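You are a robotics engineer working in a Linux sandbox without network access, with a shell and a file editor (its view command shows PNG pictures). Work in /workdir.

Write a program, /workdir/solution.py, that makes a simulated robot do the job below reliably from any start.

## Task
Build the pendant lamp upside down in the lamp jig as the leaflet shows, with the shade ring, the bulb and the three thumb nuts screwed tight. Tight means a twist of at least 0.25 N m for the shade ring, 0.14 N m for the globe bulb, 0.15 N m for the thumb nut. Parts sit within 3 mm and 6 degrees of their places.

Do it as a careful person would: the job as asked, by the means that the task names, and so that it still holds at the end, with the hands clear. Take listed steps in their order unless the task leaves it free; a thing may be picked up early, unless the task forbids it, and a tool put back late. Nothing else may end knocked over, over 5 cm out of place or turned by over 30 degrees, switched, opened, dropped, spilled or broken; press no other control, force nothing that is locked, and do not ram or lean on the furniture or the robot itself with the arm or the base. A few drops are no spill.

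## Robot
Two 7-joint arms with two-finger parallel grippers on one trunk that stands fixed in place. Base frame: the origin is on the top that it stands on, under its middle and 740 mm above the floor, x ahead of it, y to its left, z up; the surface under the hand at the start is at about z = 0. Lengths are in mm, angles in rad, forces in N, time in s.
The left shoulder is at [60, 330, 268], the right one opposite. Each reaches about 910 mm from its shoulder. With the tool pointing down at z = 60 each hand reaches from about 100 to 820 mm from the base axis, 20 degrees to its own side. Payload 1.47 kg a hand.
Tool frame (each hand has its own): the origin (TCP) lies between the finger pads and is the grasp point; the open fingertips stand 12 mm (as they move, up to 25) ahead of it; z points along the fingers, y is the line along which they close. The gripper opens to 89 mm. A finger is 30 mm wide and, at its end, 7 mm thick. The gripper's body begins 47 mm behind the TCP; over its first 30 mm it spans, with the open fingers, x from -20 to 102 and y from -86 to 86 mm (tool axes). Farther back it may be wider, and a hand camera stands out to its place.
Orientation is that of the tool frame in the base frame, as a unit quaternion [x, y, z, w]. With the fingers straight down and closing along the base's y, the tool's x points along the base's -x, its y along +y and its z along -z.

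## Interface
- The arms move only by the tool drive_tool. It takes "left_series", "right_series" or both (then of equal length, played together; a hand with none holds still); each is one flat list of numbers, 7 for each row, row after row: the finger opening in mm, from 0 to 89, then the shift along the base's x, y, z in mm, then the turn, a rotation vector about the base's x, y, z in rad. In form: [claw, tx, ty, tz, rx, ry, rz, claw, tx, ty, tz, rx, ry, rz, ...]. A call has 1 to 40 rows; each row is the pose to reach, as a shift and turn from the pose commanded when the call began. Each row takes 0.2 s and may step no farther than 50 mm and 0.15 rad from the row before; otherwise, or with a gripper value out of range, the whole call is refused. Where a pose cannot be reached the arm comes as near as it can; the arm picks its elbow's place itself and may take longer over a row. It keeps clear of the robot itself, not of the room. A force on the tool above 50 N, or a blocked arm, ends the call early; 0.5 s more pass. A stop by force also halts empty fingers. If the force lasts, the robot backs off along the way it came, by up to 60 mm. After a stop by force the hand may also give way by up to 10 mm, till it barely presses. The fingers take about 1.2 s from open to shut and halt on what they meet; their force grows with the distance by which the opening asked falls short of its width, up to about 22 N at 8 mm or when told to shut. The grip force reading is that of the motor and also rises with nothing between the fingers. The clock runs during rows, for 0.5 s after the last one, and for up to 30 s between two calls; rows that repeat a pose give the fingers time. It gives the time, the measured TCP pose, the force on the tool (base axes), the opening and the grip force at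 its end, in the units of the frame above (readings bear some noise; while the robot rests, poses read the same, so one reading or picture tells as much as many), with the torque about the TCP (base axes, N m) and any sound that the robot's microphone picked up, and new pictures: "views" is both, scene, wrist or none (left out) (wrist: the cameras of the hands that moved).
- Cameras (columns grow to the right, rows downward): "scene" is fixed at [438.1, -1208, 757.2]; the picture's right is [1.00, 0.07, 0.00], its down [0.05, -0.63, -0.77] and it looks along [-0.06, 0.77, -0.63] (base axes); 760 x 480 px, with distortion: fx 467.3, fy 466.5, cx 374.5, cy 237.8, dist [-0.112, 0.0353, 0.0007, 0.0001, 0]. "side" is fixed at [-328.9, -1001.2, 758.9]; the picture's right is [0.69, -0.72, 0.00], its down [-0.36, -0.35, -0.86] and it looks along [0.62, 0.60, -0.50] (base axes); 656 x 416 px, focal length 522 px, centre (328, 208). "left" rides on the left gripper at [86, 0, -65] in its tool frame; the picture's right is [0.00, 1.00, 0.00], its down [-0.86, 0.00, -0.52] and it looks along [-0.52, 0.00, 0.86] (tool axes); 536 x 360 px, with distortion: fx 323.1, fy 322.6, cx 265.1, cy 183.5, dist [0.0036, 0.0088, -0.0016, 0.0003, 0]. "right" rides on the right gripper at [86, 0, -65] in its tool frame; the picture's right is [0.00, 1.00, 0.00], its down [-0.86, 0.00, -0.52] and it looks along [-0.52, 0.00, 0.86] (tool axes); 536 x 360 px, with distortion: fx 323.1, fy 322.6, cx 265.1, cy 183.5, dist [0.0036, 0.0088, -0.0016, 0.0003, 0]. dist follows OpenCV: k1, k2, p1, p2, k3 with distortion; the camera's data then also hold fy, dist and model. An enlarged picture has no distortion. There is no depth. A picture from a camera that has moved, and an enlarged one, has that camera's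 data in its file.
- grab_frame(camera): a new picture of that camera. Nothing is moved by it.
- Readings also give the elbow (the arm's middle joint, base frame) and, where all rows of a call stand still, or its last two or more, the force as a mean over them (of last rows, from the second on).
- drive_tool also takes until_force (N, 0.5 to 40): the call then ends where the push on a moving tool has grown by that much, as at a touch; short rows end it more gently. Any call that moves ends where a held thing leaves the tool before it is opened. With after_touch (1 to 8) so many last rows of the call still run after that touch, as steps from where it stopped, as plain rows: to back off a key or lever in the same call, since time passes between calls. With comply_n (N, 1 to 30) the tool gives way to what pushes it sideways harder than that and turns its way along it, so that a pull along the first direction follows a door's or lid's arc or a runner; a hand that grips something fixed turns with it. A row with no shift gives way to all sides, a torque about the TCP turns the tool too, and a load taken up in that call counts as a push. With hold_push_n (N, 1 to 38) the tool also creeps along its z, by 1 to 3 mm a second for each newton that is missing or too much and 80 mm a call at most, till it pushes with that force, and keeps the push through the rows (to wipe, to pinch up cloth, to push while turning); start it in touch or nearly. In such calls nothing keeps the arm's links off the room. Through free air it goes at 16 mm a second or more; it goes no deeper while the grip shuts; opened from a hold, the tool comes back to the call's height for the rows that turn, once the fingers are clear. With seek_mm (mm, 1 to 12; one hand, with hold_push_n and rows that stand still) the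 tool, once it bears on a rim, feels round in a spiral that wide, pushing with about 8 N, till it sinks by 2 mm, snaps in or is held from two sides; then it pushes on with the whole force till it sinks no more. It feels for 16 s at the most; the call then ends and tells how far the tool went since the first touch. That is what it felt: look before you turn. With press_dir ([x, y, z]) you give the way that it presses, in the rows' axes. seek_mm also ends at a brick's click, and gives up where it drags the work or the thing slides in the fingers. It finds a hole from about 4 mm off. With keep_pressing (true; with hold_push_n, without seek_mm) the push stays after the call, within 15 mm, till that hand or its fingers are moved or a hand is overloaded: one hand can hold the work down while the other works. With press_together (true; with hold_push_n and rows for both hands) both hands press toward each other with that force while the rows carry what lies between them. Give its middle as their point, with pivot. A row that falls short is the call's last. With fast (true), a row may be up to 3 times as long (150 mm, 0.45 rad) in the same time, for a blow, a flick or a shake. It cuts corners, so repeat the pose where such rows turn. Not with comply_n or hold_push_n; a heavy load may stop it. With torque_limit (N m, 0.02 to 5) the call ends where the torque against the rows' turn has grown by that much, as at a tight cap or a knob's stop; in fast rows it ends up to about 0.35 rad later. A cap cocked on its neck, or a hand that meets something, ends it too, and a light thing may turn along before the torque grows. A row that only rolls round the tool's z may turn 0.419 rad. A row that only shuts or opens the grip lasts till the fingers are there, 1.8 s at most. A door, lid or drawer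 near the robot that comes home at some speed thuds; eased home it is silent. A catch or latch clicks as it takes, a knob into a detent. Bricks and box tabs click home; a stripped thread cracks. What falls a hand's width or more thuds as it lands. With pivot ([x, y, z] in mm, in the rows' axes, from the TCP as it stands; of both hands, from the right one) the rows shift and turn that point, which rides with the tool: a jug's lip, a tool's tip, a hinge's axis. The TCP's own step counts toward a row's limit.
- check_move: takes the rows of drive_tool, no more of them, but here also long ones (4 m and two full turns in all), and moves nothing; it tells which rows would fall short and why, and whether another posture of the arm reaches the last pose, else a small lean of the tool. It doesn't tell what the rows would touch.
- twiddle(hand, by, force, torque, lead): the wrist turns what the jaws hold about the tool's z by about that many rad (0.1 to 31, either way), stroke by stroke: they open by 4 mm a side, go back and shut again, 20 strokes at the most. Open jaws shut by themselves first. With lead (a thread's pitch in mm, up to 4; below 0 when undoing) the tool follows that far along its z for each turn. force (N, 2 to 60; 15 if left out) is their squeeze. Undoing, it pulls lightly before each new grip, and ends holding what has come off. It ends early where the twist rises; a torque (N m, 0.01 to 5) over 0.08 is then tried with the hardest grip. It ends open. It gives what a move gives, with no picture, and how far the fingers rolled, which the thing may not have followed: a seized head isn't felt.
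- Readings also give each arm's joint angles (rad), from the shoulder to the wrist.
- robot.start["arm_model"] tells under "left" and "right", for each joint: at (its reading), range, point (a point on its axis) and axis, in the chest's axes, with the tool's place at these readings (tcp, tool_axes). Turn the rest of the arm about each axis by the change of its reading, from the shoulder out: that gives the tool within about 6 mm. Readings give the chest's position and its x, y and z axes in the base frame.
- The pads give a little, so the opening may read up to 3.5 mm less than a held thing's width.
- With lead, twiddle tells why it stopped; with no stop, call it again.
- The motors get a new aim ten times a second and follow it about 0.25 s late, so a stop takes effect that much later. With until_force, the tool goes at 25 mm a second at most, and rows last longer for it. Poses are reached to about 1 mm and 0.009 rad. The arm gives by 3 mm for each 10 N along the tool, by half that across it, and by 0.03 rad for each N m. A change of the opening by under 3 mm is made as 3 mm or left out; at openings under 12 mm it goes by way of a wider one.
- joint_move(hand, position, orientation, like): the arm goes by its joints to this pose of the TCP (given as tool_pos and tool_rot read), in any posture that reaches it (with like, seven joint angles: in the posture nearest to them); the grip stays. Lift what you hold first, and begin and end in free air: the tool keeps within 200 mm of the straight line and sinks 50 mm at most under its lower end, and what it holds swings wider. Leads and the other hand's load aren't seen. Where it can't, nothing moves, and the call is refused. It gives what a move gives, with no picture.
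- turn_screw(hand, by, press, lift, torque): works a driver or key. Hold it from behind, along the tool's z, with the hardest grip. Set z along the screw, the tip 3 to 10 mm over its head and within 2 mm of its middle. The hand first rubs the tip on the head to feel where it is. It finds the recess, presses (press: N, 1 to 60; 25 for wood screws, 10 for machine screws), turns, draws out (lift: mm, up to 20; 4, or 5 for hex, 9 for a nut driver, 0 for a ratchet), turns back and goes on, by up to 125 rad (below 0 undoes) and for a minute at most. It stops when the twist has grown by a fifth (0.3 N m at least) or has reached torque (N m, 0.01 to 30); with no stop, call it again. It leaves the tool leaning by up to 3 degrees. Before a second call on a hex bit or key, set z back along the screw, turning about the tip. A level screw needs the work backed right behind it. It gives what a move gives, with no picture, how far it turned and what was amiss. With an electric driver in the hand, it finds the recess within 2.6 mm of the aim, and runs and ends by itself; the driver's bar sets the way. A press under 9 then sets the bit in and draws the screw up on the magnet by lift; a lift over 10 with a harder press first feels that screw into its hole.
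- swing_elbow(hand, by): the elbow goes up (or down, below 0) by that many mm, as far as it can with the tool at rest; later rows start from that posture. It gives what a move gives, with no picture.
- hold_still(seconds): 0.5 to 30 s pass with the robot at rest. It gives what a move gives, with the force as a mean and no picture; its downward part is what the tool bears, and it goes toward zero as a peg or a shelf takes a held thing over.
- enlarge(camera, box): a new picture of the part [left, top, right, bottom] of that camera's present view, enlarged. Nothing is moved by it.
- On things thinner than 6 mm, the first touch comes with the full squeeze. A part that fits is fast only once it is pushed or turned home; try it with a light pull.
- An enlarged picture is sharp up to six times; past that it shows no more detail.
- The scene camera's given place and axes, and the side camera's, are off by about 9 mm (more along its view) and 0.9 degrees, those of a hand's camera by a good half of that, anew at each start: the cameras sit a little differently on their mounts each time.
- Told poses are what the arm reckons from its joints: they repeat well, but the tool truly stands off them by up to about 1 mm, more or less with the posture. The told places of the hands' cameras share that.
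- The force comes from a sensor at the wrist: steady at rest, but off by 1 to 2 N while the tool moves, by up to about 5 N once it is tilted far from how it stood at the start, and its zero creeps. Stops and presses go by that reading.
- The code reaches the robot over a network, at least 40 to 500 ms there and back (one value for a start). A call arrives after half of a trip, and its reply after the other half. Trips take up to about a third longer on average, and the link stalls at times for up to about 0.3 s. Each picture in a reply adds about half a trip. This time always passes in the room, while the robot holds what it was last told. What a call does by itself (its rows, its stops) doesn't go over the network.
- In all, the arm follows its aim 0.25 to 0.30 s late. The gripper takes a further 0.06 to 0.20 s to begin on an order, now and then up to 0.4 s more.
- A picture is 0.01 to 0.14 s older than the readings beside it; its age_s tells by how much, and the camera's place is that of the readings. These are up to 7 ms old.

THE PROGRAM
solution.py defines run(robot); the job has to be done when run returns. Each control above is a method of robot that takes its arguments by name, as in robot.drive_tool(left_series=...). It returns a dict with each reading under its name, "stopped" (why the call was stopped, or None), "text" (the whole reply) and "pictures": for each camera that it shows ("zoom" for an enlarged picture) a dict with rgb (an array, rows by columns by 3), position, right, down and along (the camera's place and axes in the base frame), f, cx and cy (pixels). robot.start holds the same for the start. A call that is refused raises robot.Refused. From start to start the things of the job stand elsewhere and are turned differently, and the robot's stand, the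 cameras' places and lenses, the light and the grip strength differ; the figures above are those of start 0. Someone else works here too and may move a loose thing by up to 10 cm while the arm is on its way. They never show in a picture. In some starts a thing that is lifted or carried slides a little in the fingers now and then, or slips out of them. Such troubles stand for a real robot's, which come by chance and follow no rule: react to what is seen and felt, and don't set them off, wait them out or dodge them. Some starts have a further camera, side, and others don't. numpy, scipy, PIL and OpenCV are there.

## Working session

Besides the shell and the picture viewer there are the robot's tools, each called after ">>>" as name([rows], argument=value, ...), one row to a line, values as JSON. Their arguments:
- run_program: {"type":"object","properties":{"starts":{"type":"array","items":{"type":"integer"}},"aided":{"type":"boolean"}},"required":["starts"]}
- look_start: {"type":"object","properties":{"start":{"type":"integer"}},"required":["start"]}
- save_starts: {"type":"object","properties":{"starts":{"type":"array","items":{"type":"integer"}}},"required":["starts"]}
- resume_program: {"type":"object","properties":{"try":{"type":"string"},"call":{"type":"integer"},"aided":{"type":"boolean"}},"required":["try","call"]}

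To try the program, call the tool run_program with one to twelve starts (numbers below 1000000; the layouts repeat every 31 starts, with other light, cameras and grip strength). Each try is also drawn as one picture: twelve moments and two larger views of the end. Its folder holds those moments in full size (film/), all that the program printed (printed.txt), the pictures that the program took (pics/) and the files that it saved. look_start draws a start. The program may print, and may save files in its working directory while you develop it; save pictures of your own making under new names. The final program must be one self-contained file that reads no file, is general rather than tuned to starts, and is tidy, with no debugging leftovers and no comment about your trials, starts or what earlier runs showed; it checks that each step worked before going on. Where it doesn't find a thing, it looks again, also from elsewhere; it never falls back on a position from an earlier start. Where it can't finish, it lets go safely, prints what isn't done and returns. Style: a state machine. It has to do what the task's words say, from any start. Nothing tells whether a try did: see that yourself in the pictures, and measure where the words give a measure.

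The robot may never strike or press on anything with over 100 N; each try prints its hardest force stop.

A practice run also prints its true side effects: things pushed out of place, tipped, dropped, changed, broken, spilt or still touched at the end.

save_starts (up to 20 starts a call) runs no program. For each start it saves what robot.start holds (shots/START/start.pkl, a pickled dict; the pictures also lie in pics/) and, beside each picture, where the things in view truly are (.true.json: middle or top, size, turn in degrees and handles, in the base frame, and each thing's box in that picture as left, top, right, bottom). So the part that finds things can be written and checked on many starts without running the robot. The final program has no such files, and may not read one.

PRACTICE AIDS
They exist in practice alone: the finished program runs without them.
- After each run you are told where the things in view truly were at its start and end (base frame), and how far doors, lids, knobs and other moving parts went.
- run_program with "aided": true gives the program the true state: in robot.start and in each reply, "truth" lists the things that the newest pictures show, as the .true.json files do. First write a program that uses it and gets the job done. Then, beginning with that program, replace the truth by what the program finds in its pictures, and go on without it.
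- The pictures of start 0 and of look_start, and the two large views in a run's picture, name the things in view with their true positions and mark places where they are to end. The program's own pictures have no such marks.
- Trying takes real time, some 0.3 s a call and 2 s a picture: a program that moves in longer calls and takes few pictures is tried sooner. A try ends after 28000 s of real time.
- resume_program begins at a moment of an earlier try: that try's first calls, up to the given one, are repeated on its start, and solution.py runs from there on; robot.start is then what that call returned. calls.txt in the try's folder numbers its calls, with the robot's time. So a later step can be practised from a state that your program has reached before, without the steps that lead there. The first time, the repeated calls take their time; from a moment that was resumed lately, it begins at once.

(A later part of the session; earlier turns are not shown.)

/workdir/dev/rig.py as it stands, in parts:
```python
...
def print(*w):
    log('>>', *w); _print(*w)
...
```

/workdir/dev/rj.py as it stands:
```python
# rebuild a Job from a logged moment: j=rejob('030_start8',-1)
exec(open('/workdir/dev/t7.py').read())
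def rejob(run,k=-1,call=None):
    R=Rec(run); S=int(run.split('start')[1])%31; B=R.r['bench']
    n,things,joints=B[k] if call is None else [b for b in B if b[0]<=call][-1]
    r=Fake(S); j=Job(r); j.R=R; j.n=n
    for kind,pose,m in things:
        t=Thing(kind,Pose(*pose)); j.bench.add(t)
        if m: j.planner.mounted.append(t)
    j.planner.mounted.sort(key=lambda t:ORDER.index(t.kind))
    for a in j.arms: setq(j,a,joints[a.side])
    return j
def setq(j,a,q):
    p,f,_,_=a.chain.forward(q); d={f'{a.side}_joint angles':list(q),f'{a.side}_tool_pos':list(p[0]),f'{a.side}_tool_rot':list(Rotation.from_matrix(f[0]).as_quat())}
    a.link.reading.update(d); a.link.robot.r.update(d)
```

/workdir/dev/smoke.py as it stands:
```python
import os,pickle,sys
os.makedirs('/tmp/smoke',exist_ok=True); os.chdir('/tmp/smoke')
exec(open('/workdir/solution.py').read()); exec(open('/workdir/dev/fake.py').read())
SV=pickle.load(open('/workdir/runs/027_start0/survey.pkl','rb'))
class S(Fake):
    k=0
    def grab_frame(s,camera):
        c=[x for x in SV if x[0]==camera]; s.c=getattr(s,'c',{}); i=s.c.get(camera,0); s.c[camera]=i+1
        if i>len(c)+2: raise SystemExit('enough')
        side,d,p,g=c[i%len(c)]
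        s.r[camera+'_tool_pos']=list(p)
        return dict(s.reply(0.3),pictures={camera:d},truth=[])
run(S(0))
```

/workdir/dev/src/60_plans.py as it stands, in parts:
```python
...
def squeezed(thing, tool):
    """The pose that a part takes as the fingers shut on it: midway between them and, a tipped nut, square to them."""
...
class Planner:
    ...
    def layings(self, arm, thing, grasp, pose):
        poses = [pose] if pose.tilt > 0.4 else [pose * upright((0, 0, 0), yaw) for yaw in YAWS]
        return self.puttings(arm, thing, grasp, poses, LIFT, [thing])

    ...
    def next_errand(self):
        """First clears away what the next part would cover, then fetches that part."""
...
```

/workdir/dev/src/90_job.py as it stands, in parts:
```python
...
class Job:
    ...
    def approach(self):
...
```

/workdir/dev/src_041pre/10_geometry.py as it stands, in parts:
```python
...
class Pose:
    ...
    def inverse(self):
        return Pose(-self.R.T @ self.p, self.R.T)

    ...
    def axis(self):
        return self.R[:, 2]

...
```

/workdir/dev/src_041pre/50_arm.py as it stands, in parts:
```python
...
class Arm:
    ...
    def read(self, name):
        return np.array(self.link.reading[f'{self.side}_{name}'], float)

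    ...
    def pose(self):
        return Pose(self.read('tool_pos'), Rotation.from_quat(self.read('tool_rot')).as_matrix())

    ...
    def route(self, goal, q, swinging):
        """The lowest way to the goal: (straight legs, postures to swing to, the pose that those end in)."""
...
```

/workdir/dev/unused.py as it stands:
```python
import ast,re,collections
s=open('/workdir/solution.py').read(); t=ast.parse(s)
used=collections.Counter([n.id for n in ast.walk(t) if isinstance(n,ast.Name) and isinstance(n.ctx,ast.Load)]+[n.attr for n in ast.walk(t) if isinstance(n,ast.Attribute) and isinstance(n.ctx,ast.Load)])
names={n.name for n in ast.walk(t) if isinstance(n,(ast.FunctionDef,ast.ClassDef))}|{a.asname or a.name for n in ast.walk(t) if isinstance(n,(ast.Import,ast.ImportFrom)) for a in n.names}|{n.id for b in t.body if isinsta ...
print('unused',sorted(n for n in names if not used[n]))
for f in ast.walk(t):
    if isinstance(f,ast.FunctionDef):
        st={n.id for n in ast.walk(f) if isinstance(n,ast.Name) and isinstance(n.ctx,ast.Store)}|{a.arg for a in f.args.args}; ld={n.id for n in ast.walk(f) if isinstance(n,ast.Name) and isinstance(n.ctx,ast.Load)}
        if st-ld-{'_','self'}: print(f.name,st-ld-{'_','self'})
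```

```bash
cd /workdir; dev/mk.sh; cat dev/mk.sh; cat dev/dl.py; cat > dev/c19.py <<'EOF'
exec(open('/workdir/dev/rj.py').read())
for call in (475,484,493):
    j=rejob('040_start1037',call=call); t0=time.time()
    e=j.planner.next_errand(); print(call,round(time.time()-t0,1),e and (e.arm.side,e.thing.kind,e.spot and (e.spot.p,e.spot.tilt),round(e.approach.cost,1),e.approach.goal.p,e.approach.goal.axis,e.opening))
    if e:
        r=e.arm.route(e.approach.hover,e.approach.joints,True); print('route',r and ([l.p for l in r[0]],len(r[1])))
        t=e.thing; p=squeezed(t,e.approach.goal); print(t.pose.axis,p.axis,p.axis@e.approach.goal.R[:,1],t.pose.p,p.p)
        g=e.approach.goal.inverse()*p
        print('layings',[ (round(a.cost,1),a.goal.p,a.goal.axis) for a in islice(j.planner.layings(e.arm,t,g,e.spot),2)])
        t.pose=e.spot; e=j.planner.next_errand(); print(' then',e and (e.arm.side,e.spot and (e.spot.p,e.spot.tilt),round(e.approach.cost,1),e.approach.goal.axis))
EOF
python3 dev/c19.py; nproc
```

```text
#!/bin/bash
# mk.sh [extra.py] : program + logging rig (+ extra) -> solution.py ; mk.sh final : program alone
cd /workdir/dev
if [ "$1" = final ]; then cat src/*.py > ../solution.py; else cat src/*.py rig.py $@ > ../solution.py; fi
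python3 -m py_compile ../solution.py
import pickle,time,json,glob,sys,os
from PIL import Image
for _f in sorted(glob.glob('/workdir/dev/src/*.py')): exec(compile(open(_f).read(),_f,'exec'))
np.set_printoptions(precision=2,suppress=True,linewidth=200)
def mount_of(c): return Pose(NOMINAL_MOUNT.p+c[:3],turn(c[3:6])@NOMINAL_MOUNT.R)
CAL=pickle.load(open('/workdir/dev/cal007.pkl','rb'))
def loadpic(png,mount=None):
    d=json.load(open(png[:-4]+'.json')); d['rgb']=np.array(Image.open(png).convert('RGB'))
    if mount is None: return Picture(d)
    told=Picture(d).camera
    return Picture(d,(told*NOMINAL_MOUNT.inverse()).p,mount,88.8)
def ortho(pic,c,half,cell):
    g=np.arange(-half,half+1e-6,cell); P=np.stack(np.broadcast_arrays(c[0]-g[:,None],c[1]-g[None,:],c[2]),-1)
    return sample(pic.rgb,pic.project(P))
def sheet(ims,cols,out='/workdir/pics/m.png'):
    h=max(i.shape[0] for i in ims);w=max(i.shape[1] for i in ims)
    W=np.zeros((h*((len(ims)+cols-1)//cols),w*min(cols,len(ims)),3),np.uint8)
    for k,i in enumerate(ims):
        if i.ndim==2: i=np.dstack([i]*3)
        W[k//cols*h:k//cols*h+i.shape[0],k%cols*w:k%cols*w+i.shape[1]]=np.clip(i,0,255)
    Image.fromarray(W).save(out)
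def truth(s):
    th={}
    for f in glob.glob(f'/workdir/shots/{s}/pics/*.true.json'):
        for t in json.load(open(f))['things']: th[t['name'],tuple(t['centre'])]=t
    return list(th.values())
def saved(run):
    S=pickle.load(open(glob.glob(f'/workdir/runs/{run}*/saved.pkl')[0],'rb')); out={}
    for n in S:
        p=Picture.__new__(Picture); p.__dict__.update(S[n]); p.camera=Pose(*S[n]['camera']); p.tool=S[n]['tool'] and Pose(*S[n]['tool']); out[n]=p; p.fingers=[Thing('fingers',p.tool,Shape(*finger_solids(p.opening)))] if p.tool else []; p.__dict__.pop('tones',None)
    return out
def overlay(pic,pts,k=2,box=None,col=(0,255,0),im=None):
    if im is None: im=cv2.resize(pic.rgb,None,fx=k,fy=k,interpolation=cv2.INTER_CUBIC)
    for u,v in (pic.project(pts)+0.5)*k-0.5:
        if 0<=u<im.shape[1] and 0<=v<im.shape[0]: cv2.circle(im,(int(round(u)),int(round(v))),1 if k>2 else 0,col,-1)
    return im
def show(pic,things,others=(),k=3,gain=1.3,crop=True,pad=12):
    im=cv2.resize(np.clip(pic.rgb*float(gain),0,255).astype(np.uint8),None,fx=k,fy=k,interpolation=cv2.INTER_CUBIC); al=[]
    for t in things:
        e,_=t.shape.edges(t.pose.inverse()(pic.camera.p)); e=t.pose(e); e=e[pic.sees(e,[*things,*others])]; al.append(e); overlay(pic,e,k,im=im)
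    al=np.vstack(al)
    if crop and len(al):
        uv=pic.project(al); a=np.maximum(uv.min(0)-pad,0).astype(int); b=(uv.max(0)+pad).astype(int); im=im[a[1]*k:b[1]*k,a[0]*k:b[0]*k]
    return im[::-1,::-1]
SURV=[0,1,2,3,4,7,9,10,12,13,15,16]
def survey(s):
    raw=pickle.load(open(glob.glob(f'/workdir/runs/*_start{s}/survey.pkl')[0],'rb')); out=[]
    for h in('right','left'):
        e=Eye(); P=[Picture(d,p,g,e) for a,d,p,g in raw if a==h]; e.calibrate(P); out+=P
    return out
def DEBUG(*a): pass
_r=open('/workdir/dev/rig_old.py').read(); exec(_r[_r.index('NAMES ='):_r.index('def setup')])
def true_things(s): return [true_thing(t) for t in truth(s) if t['name'] in NAMES]
class Rec:
    """Pictures of a logged run."""
    def __init__(s,run):
        s.dir=glob.glob(f'/workdir/runs/{run}')[0]; s.r=pickle.load(open(s.dir+'/rec.pkl','rb')); s.eyes={}
        for h,(m,t) in s.r['eyes'].items(): e=s.eyes[h]=Eye(); e.mount=Pose(*m); e.table=t
        s.files=dict(zip(s.r['pics'],[f for f in sorted(glob.glob(s.dir+'/pics/*.png'),key=lambda f:int(os.path.basename(f).split('_')[0])) if '/000_' not in f]))
    def pic(s,n):
        side,d,p,gap,tr=s.r['pics'][n]; f=s.files[n]
        P=Picture(dict(d,rgb=np.array(Image.open(f).convert('RGB'))),p,gap,s.eyes[side]); P.n=n; P.truth=tr; return P
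    def fit(s,k):
        f=s.r['fits'][k]; return f,Thing(f['kind'],Pose(*f['end'])),[s.pic(n) for n in f['pics']],[Thing(a,Pose(*b)) for a,b in f['others']]
def tru(pic,kind): return [x for x in pic.truth if NAMES.get(x['name'])==kind]
475 2.4 ('right', 'nut', (array([505.57,  64.24,  11.1 ]), 1.5707963267948963), np.float64(11.5), array([542.29, -42.65,  29.52]), array([-0.1 , -0.36, -0.93]), 30)
route ([array([ 498.7 , -175.56,  329.65]), array([ 498.7 , -175.56,  329.65])], 1)
[0.69 0.73 0.  ] [0.26 0.97 0.  ] 4.3089264863708457e-16 [533.39 -57.49  10.08] [537.74 -59.79  10.08]
layings [(np.float64(0.2), array([495.87,  79.53,  33.18]), array([ 0.13, -0.39, -0.91])), (np.float64(0.2), array([495.87,  79.53,  33.18]), array([ 0.13, -0.39, -0.91]))]
 then ('right', (array([500.  ,  69.98,   1.76]), 0.0), np.float64(0.4), array([ 0.55, -0.57, -0.62]))
484 2.8 ('right', 'nut', (array([505.57,  64.24,  11.1 ]), 1.5707963267948963), np.float64(11.4), array([541.44, -41.69,  29.39]), array([-0.1 , -0.36, -0.93]), 30)
route ([array([500.1 , -51.43, 330.95]), array([500.1 , -51.43, 330.95])], 1)
[0.7  0.71 0.  ] [0.28 0.96 0.  ] 3.0372426424186686e-16 [532.23 -56.35   9.95] [536.53 -58.73   9.95]
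layings [(np.float64(0.3), array([495.87,  79.53,  33.18]), array([ 0.13, -0.39, -0.91])), (np.float64(0.3), array([495.87,  79.53,  33.18]), array([ 0.13, -0.39, -0.91]))]
 then ('right', (array([500.  ,  69.98,   1.76]), 0.0), np.float64(0.1), array([ 0.55, -0.57, -0.62]))
493 1.6 ('right', 'nut', (array([505.57,  64.24,  11.1 ]), 1.5707963267948963), np.float64(11.2), array([541.18, -41.56,  29.59]), array([-0.09, -0.36, -0.93]), 30)
route ([array([499.73, -49.55, 330.3 ]), array([499.73, -49.55, 330.3 ])], 1)
[0.68 0.74 0.  ] [0.24 0.97 0.  ] -1.7208224935249372e-16 [532.52 -56.54  10.15] [536.91 -58.77  10.15]
layings [(np.float64(0.2), array([495.87,  79.53,  33.18]), array([ 0.13, -0.39, -0.91])), (np.float64(0.2), array([495.87,  79.53,  33.18]), array([ 0.13, -0.39, -0.91]))]
 then ('right', (array([500.  ,  69.98,   1.76]), 0.0), np.float64(0.4), array([ 0.55, -0.57, -0.62]))
2
```

```bash
cd /workdir; cat /tmp/c13.txt
```

```text
040_start1041 [] []
```

```bash
cd /workdir; cat dev/src/70_scout.py dev/src/30_finding.py
```

```text
# ---------------------------------------------------------------------------
# Keeping track of things
# ---------------------------------------------------------------------------

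class Scout:
    """Keeps the bench up to date from pictures."""

    def __init__(self, bench, planner):
        self.bench, self.planner = bench, planner

    @property
    def missing(self):
        present = Counter(thing.kind for thing in self.bench.things)
        return list((Counter([*LOOKS, 'nut', 'nut']) - present).elements())

    def discover(self, pictures, low=(60, -800), high=(740, 850)):
        """Adds to the bench those of the missing things that show between these corners."""
        view = PlanView(pictures, low, high)
        for kind in self.missing:
            allowed, jig = self.bench.open_top(view.points), self.bench.one('jig')
            if jig:
                ahead, aside, _ = np.moveaxis(view.points - jig.pose.p, -1, 0)
                allowed &= (np.abs(aside) < 620) & (ahead < 280)
            thing, _ = find(kind, view, allowed, self.bench.things)
            if thing:
                self.bench.add(thing)

    def sight(self, thing, pictures, reach):
        """Finds a loose thing again within that far of where it was; it keeps its turn about its axis if it can."""
        others, old = self.bench.besides(thing), thing.pose
        found = Thing(thing.kind, old.shifted(-Z * height_over_rest(thing)))
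        quality = fit_resting(found, pictures, others, 2.5)
        if quality < SURE_FIT:
            half = reach + thing.shape.extent + 20
            view = PlanView(pictures, thing.middle - half, thing.middle + half)
            near = np.linalg.norm((view.points - thing.middle)[..., :2], axis=-1) < reach
            rival, rival_quality = find(thing.kind, view, near & self.bench.open_top(view.points), others)
            if rival_quality > quality:
                found, quality = rival, rival_quality
        if quality > FAIR_FIT:
            kept = swing(old.axis, found.pose.axis) @ old.R
            period = np.pi if thing.kind == 'socket' else LOOKS[thing.kind].period
            spin = wrap(Pose(R=kept.T @ found.pose.R).yaw, period) if period else 0
            thing.pose = Pose(found.pose.p, kept @ turn(Z * spin))
        return quality > FAIR_FIT

    def review(self, pictures, place):
        """Finds anew the loose things round the place, and forgets those that ought to show but do not."""
        for thing in self.planner.loose:
            in_view = max(p.sees(thing.pose(thing.shape.hull) + Z, self.bench.besides(thing)).mean() for p in pictures)
            if flat_distance(thing.middle, place) < 260 and in_view > 0.7 and not self.sight(thing, pictures, 40):
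                self.bench.things.remove(thing)

    def refine(self, thing, pictures, frame, shifts, turns, least, drops=()):
        """Fits the thing's pose, trying a wider doubt as well and, till it shows surely, places so much lower.
        False if it shows less well than the least that is asked."""
        others = self.bench.besides(thing)
        narrow, wide = Freedom(frame, shifts, turns), Freedom(frame, 4 * np.array(shifts), 4 * np.array(turns))
        pose, quality, _ = fit(thing, pictures, narrow, others)
        for drop in (0, *drops):
            rough = Thing(thing.kind, thing.pose.shifted(-drop * Z))
            rough.pose = fit(rough, pictures, wide, others)[0]
            far_pose, far_quality, _ = fit(rough, pictures, narrow, others)
            if far_quality > quality + 0.05:
                pose, quality = far_pose, far_quality
            if quality > SURE_FIT:
                break
        if quality > least:
            thing.pose = pose
        return quality > least

    def sight_load(self, arm, picture):
        """Measures how the load sits in the grip."""
        thing, part, tool = arm.load, PARTS[arm.load.kind], picture.tool
        thing.pose = tool * arm.grasp
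        axis = thing.pose.axis
        across = unit(np.cross(tool.R[:, 1], axis))
        frame = Pose(tool(Z * (tip_reach(arm.gap) - 8)), np.column_stack([across, np.cross(axis, across), axis]))
        if not self.refine(thing, [picture], frame, *part.play, FAINT_FIT, part.slides):
            raise Trouble(f'the {thing.kind} does not show in the grip')
        arm.grasp = tool.inverse() * thing.pose

    def sight_tab(self, arm, picture):
        """Finds which way the tab of the socket in the grip stands."""
        for _ in range(2):
            turn_tab(arm.load, [picture], [])
            arm.grasp = picture.tool.inverse() * arm.load.pose
            self.sight_load(arm, picture)

    def follow_lamp(self, seen, pictures, freedom, others):
        """Fits a piece of the lamp, which is loose in its slot; all the lamp moves with it, if by little."""
        pose, quality, count = fit(seen, pictures, freedom, others)
        motion = pose * seen.pose.inverse()
        little = np.linalg.norm(motion(freedom.pivot) - freedom.pivot) < (10 if seen.shape.large else 4.5)
        if quality > GOOD_FIT and count > 40 and little:
            for thing in self.planner.mounted or [seen]:
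                thing.pose = motion * thing.pose

    def sight_seat(self, thing, pictures):
        """Measures just where that stands which the thing goes onto."""
        self.planner.square_up()
        part = PARTS[thing.kind]
        base = self.bench.one(part.onto)
        turns = (0.012, 0.012, 0.025) if base.shape.large else (0, 0, 0.02 * (base.kind == 'jig'))
        freedom = Freedom(base.pose * upright(part.entry * Z), (1.5, 1.5, 0.5), turns)
        self.follow_lamp(base, pictures, freedom, self.bench.things)
        if thing.kind == 'nut':
            stud = Thing('stud', self.planner.place(thing, 0))
            self.follow_lamp(stud, pictures, Freedom(stud.pose, (0.8, 0.8, 0.4)), [thing])

    def sight_placed(self, thing, pictures):
        """Measures a thing that has been let go on the lamp; False if it does not show there."""
        if thing.kind in ('shade', 'ring', 'bulb'):
            turn_studs(self.bench.one('shade'), pictures[-1])
        height = self.planner.standing(thing).p[2]
        self.sight_seat(thing, pictures)
        thing.pose = self.planner.place(thing, height, self.planner.standing(thing).yaw)
        lean = 0.06 if thing.kind == 'bulb' else 0.015
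        shows = self.refine(thing, pictures, thing.pose, (1, 1, 2.5), (lean, lean, 0.02 * thing.shape.large), GOOD_FIT)
        pose = self.planner.standing(thing)
        return shows and np.linalg.norm(pose.p[:2]) < 4.5 and pose.tilt < 8 * lean


# ---------------------------------------------------------------------------
# Finding things: patches of colour in a plan view, then a fit of the edges
# ---------------------------------------------------------------------------

FAINT_FIT, GOOD_FIT, FAIR_FIT, SURE_FIT = 0.2, 0.3, 0.36, 0.5


def resting(kind, degrees=0, height=0):
    """The pose of a thing that rests on a level surface, leaning toward x by this much."""
    pose = Pose(R=turn(Y * np.radians(degrees)))
    hull = pose(SHAPES[kind].hull)
    return pose.shifted((height - hull[:, 2].min()) * Z - pose(SHAPES[kind].middle) * (degrees > 0) * (X + Y))


class Looks:
    """Patches are (colour, point on the thing, radius); rests are the poses in which the thing may be met."""

    def __init__(self, patches, rests, period=0.0, first_yaw=0.0):
        self.patches, self.rests, self.period, self.first_yaw = patches, rests, period, first_yaw


def tube_looks(kind, colour, *more_rests):
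    height = SHAPES[kind].hull[:, 2].max()
    return Looks([(colour, (0, 0, height), 60)], [resting(kind), *more_rests])


LYING = {'socket': 95, 'bulb': 79}
NUT_RESTS = ((0, 1), (54, 10), (90, 10), (180, 1))      # degrees of lean, and how many headings to try
LOOKS = {
    'leaflet': Looks([('white', (0, y, 6), 60) for y in (-200, -70, 70, 200)], [Pose()], 1.2, -0.6),
    'shade': Looks([('black', (0, 0, 79.5), 140)] + [('gold', stud + 88 * Z, 12) for stud in STUDS],
                   [Pose()], 2 * np.pi / 3),
    'guard': Looks([('gold', (0, 0, KNOB_TOP), 25)] + [('gold', eye + 3 * Z, 25) for eye in STUDS],
                   [Pose()], 2 * np.pi / 3),
    'block': Looks([('wood', (0, 0, 38), 100)], [Pose()], np.pi),
    'jig': Looks([('wood', (0, 0, JIG_TOP), 80)], [Pose()], np.pi),
    'bulb': Looks([('white', (0, 0, GLOBE), 32), ('white', (0, 0, 25), 22)], [resting('bulb', LYING['bulb'])]),
    'sleeve': tube_looks('sleeve', 'black'),
    'collar': tube_looks('collar', 'gold'),
    'ring': tube_looks('ring', 'white'),
    'socket': Looks([('white', (0, 0, 92), 27), ('white', (0, 0, 58), 27),
                     ('black', (0, 0, 33), 32), ('black', (0, 0, 14), 22)],
                    [Pose(), *(resting('socket', degrees) for degrees in (LYING['socket'], 60, 47))]),
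    'washer': tube_looks('washer', 'red', resting('washer', 0, REST_TOP)),
    'rest': Looks([('wood', (0, 0, 3), 70), ('wood', (0, 0, REST_TOP), 70)], [Pose()], np.pi),
    'nut': tube_looks('nut', 'gold'),
}


class PlanView:
    """Several pictures laid over each other on level planes."""
    CELL = 2.0

    def __init__(self, pictures, low, high):
        self.pictures, self.low, self.layers = pictures, np.array([*low[:2], 0.0]), {}
        xs, ys = (np.arange(low[k], high[k], self.CELL) for k in (0, 1))
        self.points = np.stack(np.broadcast_arrays(xs[None], ys[:, None], 0.0), -1)
        self.weights = [(np.linalg.norm(self.points - p.camera.p, axis=-1) / 400).astype(np.float32) ** -4
                        * ((self.points - p.camera.p) @ p.camera.axis > 30) for p in pictures]

    def layer(self, colour, level):
        if (colour, level) not in self.layers:
            total, weight = 0, 0.002
            for picture, trust in zip(self.pictures, self.weights):
                plane = np.column_stack([X * self.CELL, Y * self.CELL, self.low + level * Z - picture.camera.p])
                both = np.dstack([picture.colours[colour] * picture.unhidden, picture.unhidden]).astype(np.float32)
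                both = cv2.warpPerspective(both, picture.matrix @ picture.camera.R.T @ plane, trust.shape[::-1],
                                           flags=cv2.INTER_LINEAR | cv2.WARP_INVERSE_MAP)
                total, weight = total + both[..., 0] * trust, weight + both[..., 1] * trust
            self.layers[colour, level] = np.float32((total + 0.001 * (colour == 'wood')) / weight)
        return self.layers[colour, level]

    def match(self, thing, patches):
        """For each place: by how much the colours inside the thing's outline exceed those just outside it."""
        reach = max(np.linalg.norm(thing.pose(point)[:2]) + radius for _, point, radius in patches)
        steps = np.arange(-int(reach / self.CELL), int(reach / self.CELL) + 1) * self.CELL
        grid, kernels = np.stack(np.broadcast_arrays(steps[None], steps[:, None], 0.0), -1), {}
        for colour, point, radius in patches:
            centre = thing.pose(point)
            near = np.linalg.norm(grid - centre * (X + Y), axis=-1) < radius
            distance = np.min([thing.distance(grid[near] + (centre[2] + up) * Z, True) for up in (-1, 8, 16, 22)], 0)
            inside, outside = (distance < 0.3) & (distance > -14), (distance > 2) & (distance < 9)
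            kernel = kernels.setdefault((colour, round(centre[2])), np.zeros(near.shape, np.float32))
            kernel[near] += (inside / max(inside.sum(), 1) - outside / max(outside.sum(), 1)) / len(patches)
        return sum(cv2.filter2D(self.layer(*key), -1, kernel) for key, kernel in kernels.items())

    def candidates(self, kind, rest, allowed):
        """(score, pose) of the best matches for the thing resting in this way."""
        looks = LOOKS[kind]
        period = 2 * np.pi if rest.tilt > 0.1 else looks.period
        reach = np.linalg.norm(rest(SHAPES[kind].hull)[:, :2], axis=1).max()
        yaws = looks.first_yaw + around(int(1 + period * reach / 8)) * period / (2 * np.pi)
        scores = np.array([self.match(Thing(kind, upright((0, 0, 0), yaw) * rest), looks.patches) for yaw in yaws])
        best = scores.max(0) * allowed
        peaks = np.argwhere((best == ndimage.maximum_filter(best, 9)) & (best > 0.12))
        found = [(best[i, j], upright(self.points[i, j], yaws[scores[:, i, j].argmax()]) * rest) for i, j in peaks]
        return sorted(found, key=lambda pair: -pair[0])


def height_over_rest(thing):
    """By how much the thing's lowest point is above the table or, if that is nearer, the washer's rest."""
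    return wrap(thing.pose(thing.shape.hull)[:, 2].min(), REST_TOP)


def resting_freedom(thing, shift=4.0):
    """How a thing on the table may stand otherwise than was thought."""
    if thing.kind == 'shade' and thing.pose.tilt > 0.03:
        return Freedom(thing.pose * upright(SHADE_RIM * Z), [shift] * 3, [shift / 80] * 3)
    if thing.pose.tilt < 0.3:
        return Freedom(thing.pose, (shift, shift, 0.5), (0, 0, 6 / thing.shape.extent * bool(LOOKS[thing.kind].period)))
    frame = upright(thing.middle, np.arctan2(thing.pose.axis[1], thing.pose.axis[0]))
    if thing.kind == 'nut':
        return Freedom(frame, (shift, shift, 0.3), (0, 0, 0.25))
    return Freedom(frame, (shift, shift, 1.0), (0, 0.07 if thing.pose.tilt < 1.25 else 0.01, 0.1))


def best_views(thing, pictures, others, count=3):
    hull = thing.pose(thing.shape.hull[::max(1, len(thing.shape.hull) // 24)])
    hull[:, 2] = np.maximum(hull[:, 2], 2)
    worth = [p.sees(hull, others).mean() / np.linalg.norm(p.camera.p - thing.middle) for p in pictures]
    return [pictures[k] for k in np.argsort(worth)[::-1][:count] if worth[k] > 0]


def turn_tab(socket, pictures, others):
    """Turns the socket about its axis to where the edges of its tab show best."""
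    body, tab = (Shape(solid) for solid in socket.shape.solids)
    others = [Thing('body', socket.pose, body), *others]
    tabs = [Thing('tab', socket.pose * upright((0, 0, 0), yaw), tab) for yaw in around(10) / 2]
    fits = [fit(tab, pictures, Freedom(tab.pose, (0.4, 0.4, 0.4), (0, 0, 0.14)), others) for tab in tabs]
    socket.pose = Pose(socket.pose.p, max(fits, key=lambda found: (found[1] - 0.2) * found[2])[0].R)


def turn_studs(shade, picture):
    """Turns the shade about its axis to where its studs cover the most gold, if any shows."""
    poses = [shade.pose * upright((0, 0, 0), yaw) for yaw in np.linspace(-np.pi / 3, np.pi / 3, 150, endpoint=False)]
    uv = picture.project([pose(np.vstack([STUDS + z * Z for z in (84, 88, 92)])) for pose in poses])
    gold = (sample(picture.colours['gold'], uv) * picture.contains(uv)).sum(1)
    gold = ndimage.gaussian_filter1d(gold, 1, mode='wrap')
    if gold.max() > 1.5:
        shade.pose = poses[gold.argmax()]


def fit_fallen(nut, pictures, others):
    """Tries every way in which a nut that has fallen may rest there; standing upright has the benefit of the doubt."""
    poses = [nut.pose] + [upright(nut.middle * (X + Y), yaw) * resting('nut', degrees, -np.sin(np.radians(degrees)))
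                          for degrees, headings in NUT_RESTS for yaw in around(headings)]
    guesses = [Thing('nut', pose) for pose in poses]
    fits = [fit(guess, pictures, resting_freedom(guess, 3.0), others) for guess in guesses]
    fits = [(pose, quality - 0.07 * (pose.tilt > 0.3), count) for pose, quality, count in fits]
    return max(fits, key=lambda found: found[1] * min(1.0, found[2] / 100))


def fit_leaning(shade, pictures, others):
    """Tries a shade that has fallen as leaning to every side, since it may have come to rest on something."""
    rim, fits = shade.pose(SHADE_RIM * Z), []
    for lean in (0.05 * X, *(0.3 * heading(around(6)))):
        guess = Thing('shade', Pose(rim + 10 * Z, turn(lean)) * upright(-SHADE_RIM * Z, shade.pose.yaw))
        fits.append(fit(guess, pictures, resting_freedom(guess, 12.0), others))
    guess = Thing('shade', max(fits, key=lambda found: found[1])[0])
    guess.pose = fit(guess, pictures, resting_freedom(guess), others)[0]
    turn_studs(guess, pictures[0])
    return fit(guess, pictures, resting_freedom(guess, 2.0), others)


def fit_resting(thing, pictures, others, shift=4.0):
    """Fits a thing on the table to the pictures that show it best; gives how well its edges show there."""
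    pictures = best_views(thing, pictures, others)
    if not pictures:
        return 0.0
    thing.pose, quality, count = fit(thing, pictures, resting_freedom(thing, shift), others)
    if thing.kind == 'socket' and quality > GOOD_FIT - 0.03:
        turn_tab(thing, pictures, others)
        thing.pose, quality, count = fit(thing, pictures, resting_freedom(thing, 1.5), others)
    if thing.kind == 'nut' and FAINT_FIT < quality < SURE_FIT + 0.08:
        thing.pose, quality, count = fit_fallen(thing, pictures, others)
    if thing.kind == 'shade' and quality < SURE_FIT:
        leaning = fit_leaning(thing, pictures, others)
        if leaning[1] > max(quality + 0.1, SURE_FIT - 0.05):
            thing.pose, quality, count = leaning
    if thing.pose.tilt < 0.03:
        thing.pose = thing.pose.shifted(-Z * min(height_over_rest(thing), 0))
    return quality * min(1.0, count / 100)


def stands_apart(thing, others):
    """Whether it takes up no other thing's room; the shade may lie on top of one."""
    core = np.array([thing.middle] + [thing.middle * (X + Y) + 2 * Z] * (thing.kind != 'shade'))
    return all(other.distance(core).min() > 7 for other in others if {thing.kind, other.kind} != {'washer', 'rest'})


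def find(kind, view, allowed, others):
    """The thing of this kind that shows best in the view, apart from the others, and how well it does.
    More is asked of the lamp's parts, since the leaflet bears pictures of them."""
    least_score, best_worth = (0.2, 0.7) if kind in PARTS else (0, 0.6)
    best = None, 0.0
    for rest in LOOKS[kind].rests:
        matches = ((score, Thing(kind, pose)) for score, pose in view.candidates(kind, rest, allowed))
        for score, thing in islice((match for match in matches if stands_apart(match[1], others)), 8):
            if score < max(least_score, best_worth - 0.6):
                break
            quality = fit_resting(thing, view.pictures, others)
            if quality > GOOD_FIT and score + quality > best_worth and stands_apart(thing, others):
                best, best_worth = (thing, quality), score + quality
    return best
```

```bash
cd /workdir; grep -n -i "left the grip\|leaves\|does not show in\|slid in\|out of the\|slipped" runs/03[679]_*/printed.txt runs/040_*/printed.txt | cut -c1-260 | head -40; cat /tmp/c13.txt
```

```text
runs/036_start18/printed.txt:2:SET_ASIDE: the nut has left the grip
runs/036_start20/printed.txt:2:SET_ASIDE: the nut has left the grip
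runs/036_start21/printed.txt:2:SET_ASIDE: the nut has left the grip
runs/036_start22/printed.txt:2:SET_ASIDE: the nut has left the grip
runs/036_start27/printed.txt:3:SET_ASIDE: the nut has left the grip
runs/036_start28/printed.txt:2:SET_ASIDE: the nut has left the grip
runs/036_start29/printed.txt:2:SET_ASIDE: the nut has left the grip
runs/036_start35/printed.txt:2:SET_ASIDE: the nut has left the grip
runs/036_start40/printed.txt:2:SET_ASIDE: the nut has left the grip
runs/036_start41/printed.txt:2:SET_ASIDE: the nut has left the grip
runs/036_start44/printed.txt:2:SET_ASIDE: the nut has left the grip
runs/036_start57/printed.txt:2:SET_ASIDE: the nut has left the grip
040_start1041 [] []
039_start1027 [] []
```

```bash
cd /workdir; for d in runs/03[679]_* runs/040_*; do f=$d/printed.txt; n=$(grep -c "^[A-Z_]*:\|Looking\|No way\|too high" $f); [ $n -gt 0 ] && { echo "== $d"; grep "^[A-Z_]*:\|Looking\|No way\|too high" $f | cut -c1-170 | head -8; }; done | head -150
```

```text
== runs/036_start18
SET_ASIDE: the nut has left the grip
Looking for the nut.
== runs/036_start20
SET_ASIDE: the nut has left the grip
Looking for the nut.
== runs/036_start21
SET_ASIDE: the nut has left the grip
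Looking for the nut.
No way is known to bring the washer to the jig.
No way is known to bring the washer to the jig.
No way is known to bring the washer to the jig.
== runs/036_start22
SET_ASIDE: the nut has left the grip
Looking for the nut.
GRIP: the fingers have missed the nut
No way is known to bring the washer to the jig.
No way is known to bring the washer to the jig.
No way is known to bring the washer to the jig.
== runs/036_start27
GRIP: the fingers do not get to the ring
SET_ASIDE: the nut has left the grip
Looking for the nut.
No way is known to bring the washer to the jig.
INSERT: the ring does not go on
INSERT: the ring does not go on
== runs/036_start28
SET_ASIDE: the nut has left the grip
Looking for the nut.
SET_ASIDE: stopped (right hand): the held thing left the tool; the commanded pose is now the measured one
Looking for the nut.
== runs/036_start29
SET_ASIDE: the nut has left the grip
Looking for the nut.
== runs/036_start35
SET_ASIDE: the nut has left the grip
Looking for the nut.
== runs/036_start40
SET_ASIDE: the nut has left the grip
Looking for the nut.
== runs/036_start41
SET_ASIDE: the nut has left the grip
Looking for the nut.
SET_ASIDE: stopped (left hand): the held thing left the tool; the commanded pose is now the measured one
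Looking for the nut.
No way is known to bring the washer to the jig.
INSERT: the ring does not go on
== runs/036_start44
SET_ASIDE: the nut has left the grip
Looking for the nut.
ALIGN: stopped (right hand): the held thing left the tool; the commanded pose is now the measured one
Looking for the nut.
GRIP: the fingers do not get to the nut
SET_ASIDE: stopped (left hand): the held thing left the tool; the commanded pose is now the measured one
Looking for the nut.
No way is known to bring the nut to the jig.
== runs/036_start57
SET_ASIDE: the nut has left the grip
Looking for the nut.
== runs/037_start1023
GRIP: the fingers do not get to the sleeve
== runs/037_start1024
GRIP: the fingers have missed the sleeve
== runs/037_start1031
GRIP: the fingers have missed the sleeve
== runs/037_start1038
GRIP: the fingers have missed the nut
== runs/037_start1040
GRIP: the fingers have missed the sleeve
INSERT: the collar does not go on
== runs/037_start1042
GRIP: the fingers have missed the washer
== runs/037_start1045
GRIP: stopped in row 6 (right hand): the held thing left the tool; the commanded pose is now the measured one
Looking for the nut.
== runs/039_start1026
GRIP: the fingers have missed the sleeve
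No way is known to bring the washer to the jig.
Looking for the washer.
== runs/039_start1030
ALIGN: the left hand finds no way
== runs/039_start1033
GRIP: the fingers do not get to the socket
GRIP: the fingers do not get to the sleeve
== runs/039_start1036
GRIP: the fingers have missed the ring
== runs/040_start1037
ALIGN: stopped (right hand): the held thing left the tool; the commanded pose is now the measured one
Looking for the nut.
No way is known to bring the nut to the jig.
Looking for the nut.
No way is known to bring the nut to the jig.
Looking for the nut.
No way is known to bring the nut to the jig.
== runs/040_start1046
GRIP: the fingers have missed the sleeve
== runs/040_start1057
GRIP: the fingers have missed the sleeve
== runs/040_start1061
SET_ASIDE: stopped (right hand): the held thing left the tool; the commanded pose is now the measured one
Looking for the nut.
== runs/040_start1064
GRIP: the fingers do not get to the socket
== runs/040_start1075
ALIGN: stopped (left hand): the held thing left the tool; the commanded pose is now the measured one
Looking for the shade.
Looking for the shade.
Looking for the shade.
Looking for the shade.
Looking for the shade.
Looking for the shade.
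Looking for the shade.
```

```bash
cd /workdir; grep -h -i "twiddle" runs/040_*/log.txt | sed -E 's/[-0-9.]+/N/g' | cut -c1-230 | sort | uniq -c | sort -rn | head -20; cat /tmp/c13.txt
```

```text
040_start1041 [] []
039_start1027 [] []
```

```bash
cd /workdir; ls runs/040_start1051; grep -h -i "roll\|torque asked" runs/040_*/log.txt | sed -E 's/[-0-9.]+/N/g' | cut -c1-200 | sort | uniq -c | sort -rn | head -20; cat dev/rig.py | head -60
```

```text
calls.txt
film
film.png
log.txt
pics
printed.txt
rec.pkl
solution.py
     81   #N N twidd r p[N,N,N] F[N,N,N] M[N,N,N] gN fingers rolled: N / strokes: N / stopped: the twist at the wrist rose to the torque asked for
     56   #N N twidd r p[N,N,N] F[N,N,N] M[N,N,N] gN fingers rolled: N / strokes: N
     24   #N N twidd l p[N,N,N] F[N,N,N] M[N,N,N] gN fingers rolled: N / strokes: N / stopped: the twist at the wrist rose to the torque asked for
     15   #N N twidd l p[N,N,N] F[N,N,N] M[N,N,N] gN fingers rolled: N / strokes: N
     13   #N N twidd r p[N,N,N] F[N,N,N] M[N,N,N] gN fingers rolled: N / strokes: N / stopped: the wrist has no room to roll


# ---- development rig
import pickle, time
np.set_printoptions(precision=1, suppress=True, linewidth=200)
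LOGF = open('log.txt', 'w')
T0 = time.time()
_print = print
def log(*w):
    _print(*w, file=LOGF, flush=True)
def print(*w):
    log('>>', *w); _print(*w)
NAMES = {'lamp socket': 'socket', 'neck sleeve': 'sleeve', 'brass collar': 'collar', 'dome shade': 'shade', 'heat washer': 'washer', 'wire guard': 'guard', 'shade ring': 'ring', 'globe bulb': 'bulb', 'thumb nut': 'nut', 'socket block': 'block', 'washer rest': 'rest', 'lamp leaflet': 'leaflet'}
REC = {'pics': {}, 'fits': [], 'eyes': {}, 'bench': []}
G = {'n': 0, 'truth': [], 'time': 0}
def flat(p): return (p.p.copy(), p.R.copy())
_call = Link.call
def _logged(self, control, **a):
    r = _call(self, control, **a)
    if 'text' not in r:
        log('  REFUSED', control, a.get('hand'), np.array(a.get('position', [])), r['stopped'][:200]); return r
    G['n'] += 1; G['time'] = r.get('time', G['time'])
    if control == 'grab_frame':
        G['truth'] = r.get('truth') or []; G['data'] = {k: v for k, v in r['pictures'][a['camera']].items() if k != 'rgb'}
    elif 'left_tool_pos' in r:
        h = a.get('hand') or ('left' if 'left_series' in a else 'right')
        extra = ' / '.join(l for l in r['text'].split('\n') if not l.startswith(('left_', 'right_', 'chest', 'time', 'stops so far', 'hardest', 'truth')) and 'joints allow' not in l)
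        extra = extra.replace('the force on the tool changed by as much as was asked; the commanded pose now lies on the row\'s line, as far along as the tool got', 'TOUCH')
        log(f"  #{G['n']} {r['time']} {control[:5]}{'F' if 'until_force' in a else ''} {h[0]} p{r[h+'_tool_pos']} F{r[h+'_force']} M{r[h+'_moment']} g{r[h+'_finger_gap']}".replace(', ', ','), extra[:260])
    return r
Link.call = _logged
_look = Arm.look
def look(self):
    p = _look(self); p.n = G['n']; REC['pics'][p.n] = (self.side, G['data'], self.pose.p, self.gap, G['truth']); return p
Arm.look = look
def centre(t):
    return t.pose((10 * (t.kind == 'guard'), 0, t.shape.hull[:, 2].max() / 2))
def versus(t):
    c = centre(t); ts = [x for x in G['truth'] if NAMES.get(x['name']) == t.kind]
    if not ts: return ''
    x = min(ts, key=lambda x: np.linalg.norm(c - x['centre']))
    if t.kind == 'guard': c = t.pose((0, 0, 34.5)) + 10 * heading(np.radians(x['yaw'] + 90))
    per = {'socket': 180, 'shade': 120, 'guard': 120}.get(t.kind)
    ye = f" yawerr {wrap(np.degrees(t.pose.yaw) - x['yaw'] - (90 if per == 120 else 0), per):.0f}" if per and x['tilt'] < 20 else ''
    return f"ERR {c - x['centre']}{ye} truetilt {x['tilt']}"
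def tell(t): return f'{t.kind} {t.pose.p} tilt {np.degrees(t.pose.tilt):.1f} {versus(t)}'
_fit = fit
def fit(*a):
    r = _fit(*a); G.setdefault('q', []).append((round(r[1], 2), r[2])); return r
_refine = Scout.refine
def refine(self, thing, pictures, frame, shifts, turns, least, drops=()):
    G['q'] = []; others = self.bench.besides(thing); before = thing.pose; ok = _refine(self, thing, pictures, frame, shifts, turns, least, drops)
    REC['fits'].append(dict(state=G.get('state'), kind=thing.kind, start=flat(before), end=flat(thing.pose), pics=[p.n for p in pictures], frame=flat(frame), shifts=shifts, turns=turns, others=[(o.kind, flat(o.pose)) for o in others], q=G['q']))
    log(f'   fit{len(REC["fits"]) - 1}@{pictures[-1].n}', G['q'][0], G['q'][-1][0], 'moved', thing.pose(before.inverse()(frame.p)) - frame.p, tell(thing), '' if ok else 'FAILED'); return ok
Scout.refine = refine
_sight = Scout.sight
def sight(self, thing, pictures, reach):
    G['q'] = []; before = thing.middle; ok = _sight(self, thing, pictures, reach)
    log(f'   sight@{pictures[-1].n}', reach, G['q'][:3], 'moved', thing.middle - before, tell(thing), '' if ok else 'FAILED'); return ok
Scout.sight = sight
```

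```bash
cd /workdir; dev/mk.sh; timeout 400 python3 dev/smoke.py 2>&1 | tail -3; python3 dev/unused.py; awk 'length>120{print FILENAME": "FNR}' dev/src/*.py; cat /tmp/c13.txt; cat dev/dryall.sh
```

```text
GRIP: the fingers have missed the socket
enough
unused ['__call__', '__init__', '__mul__', 'align', 'check', 'finish', 'grip', 'insert', 'plan', 'recover', 'screw', 'search', 'survey']
edges {'eye'}
040_start1041 [] []
039_start1027 [] []
040_start1047 [] []
cd /workdir; (python3 dev/dry.py $(seq 0 2 30) > /tmp/a.txt 2>&1 & python3 dev/dry.py $(seq 1 2 30) > /tmp/b.txt 2>&1; wait)
cat /tmp/a.txt /tmp/b.txt | grep -v "^START\|lamp is built" | sed 's/  */ /g' | cut -c1-240 | uniq -c | head -90
```

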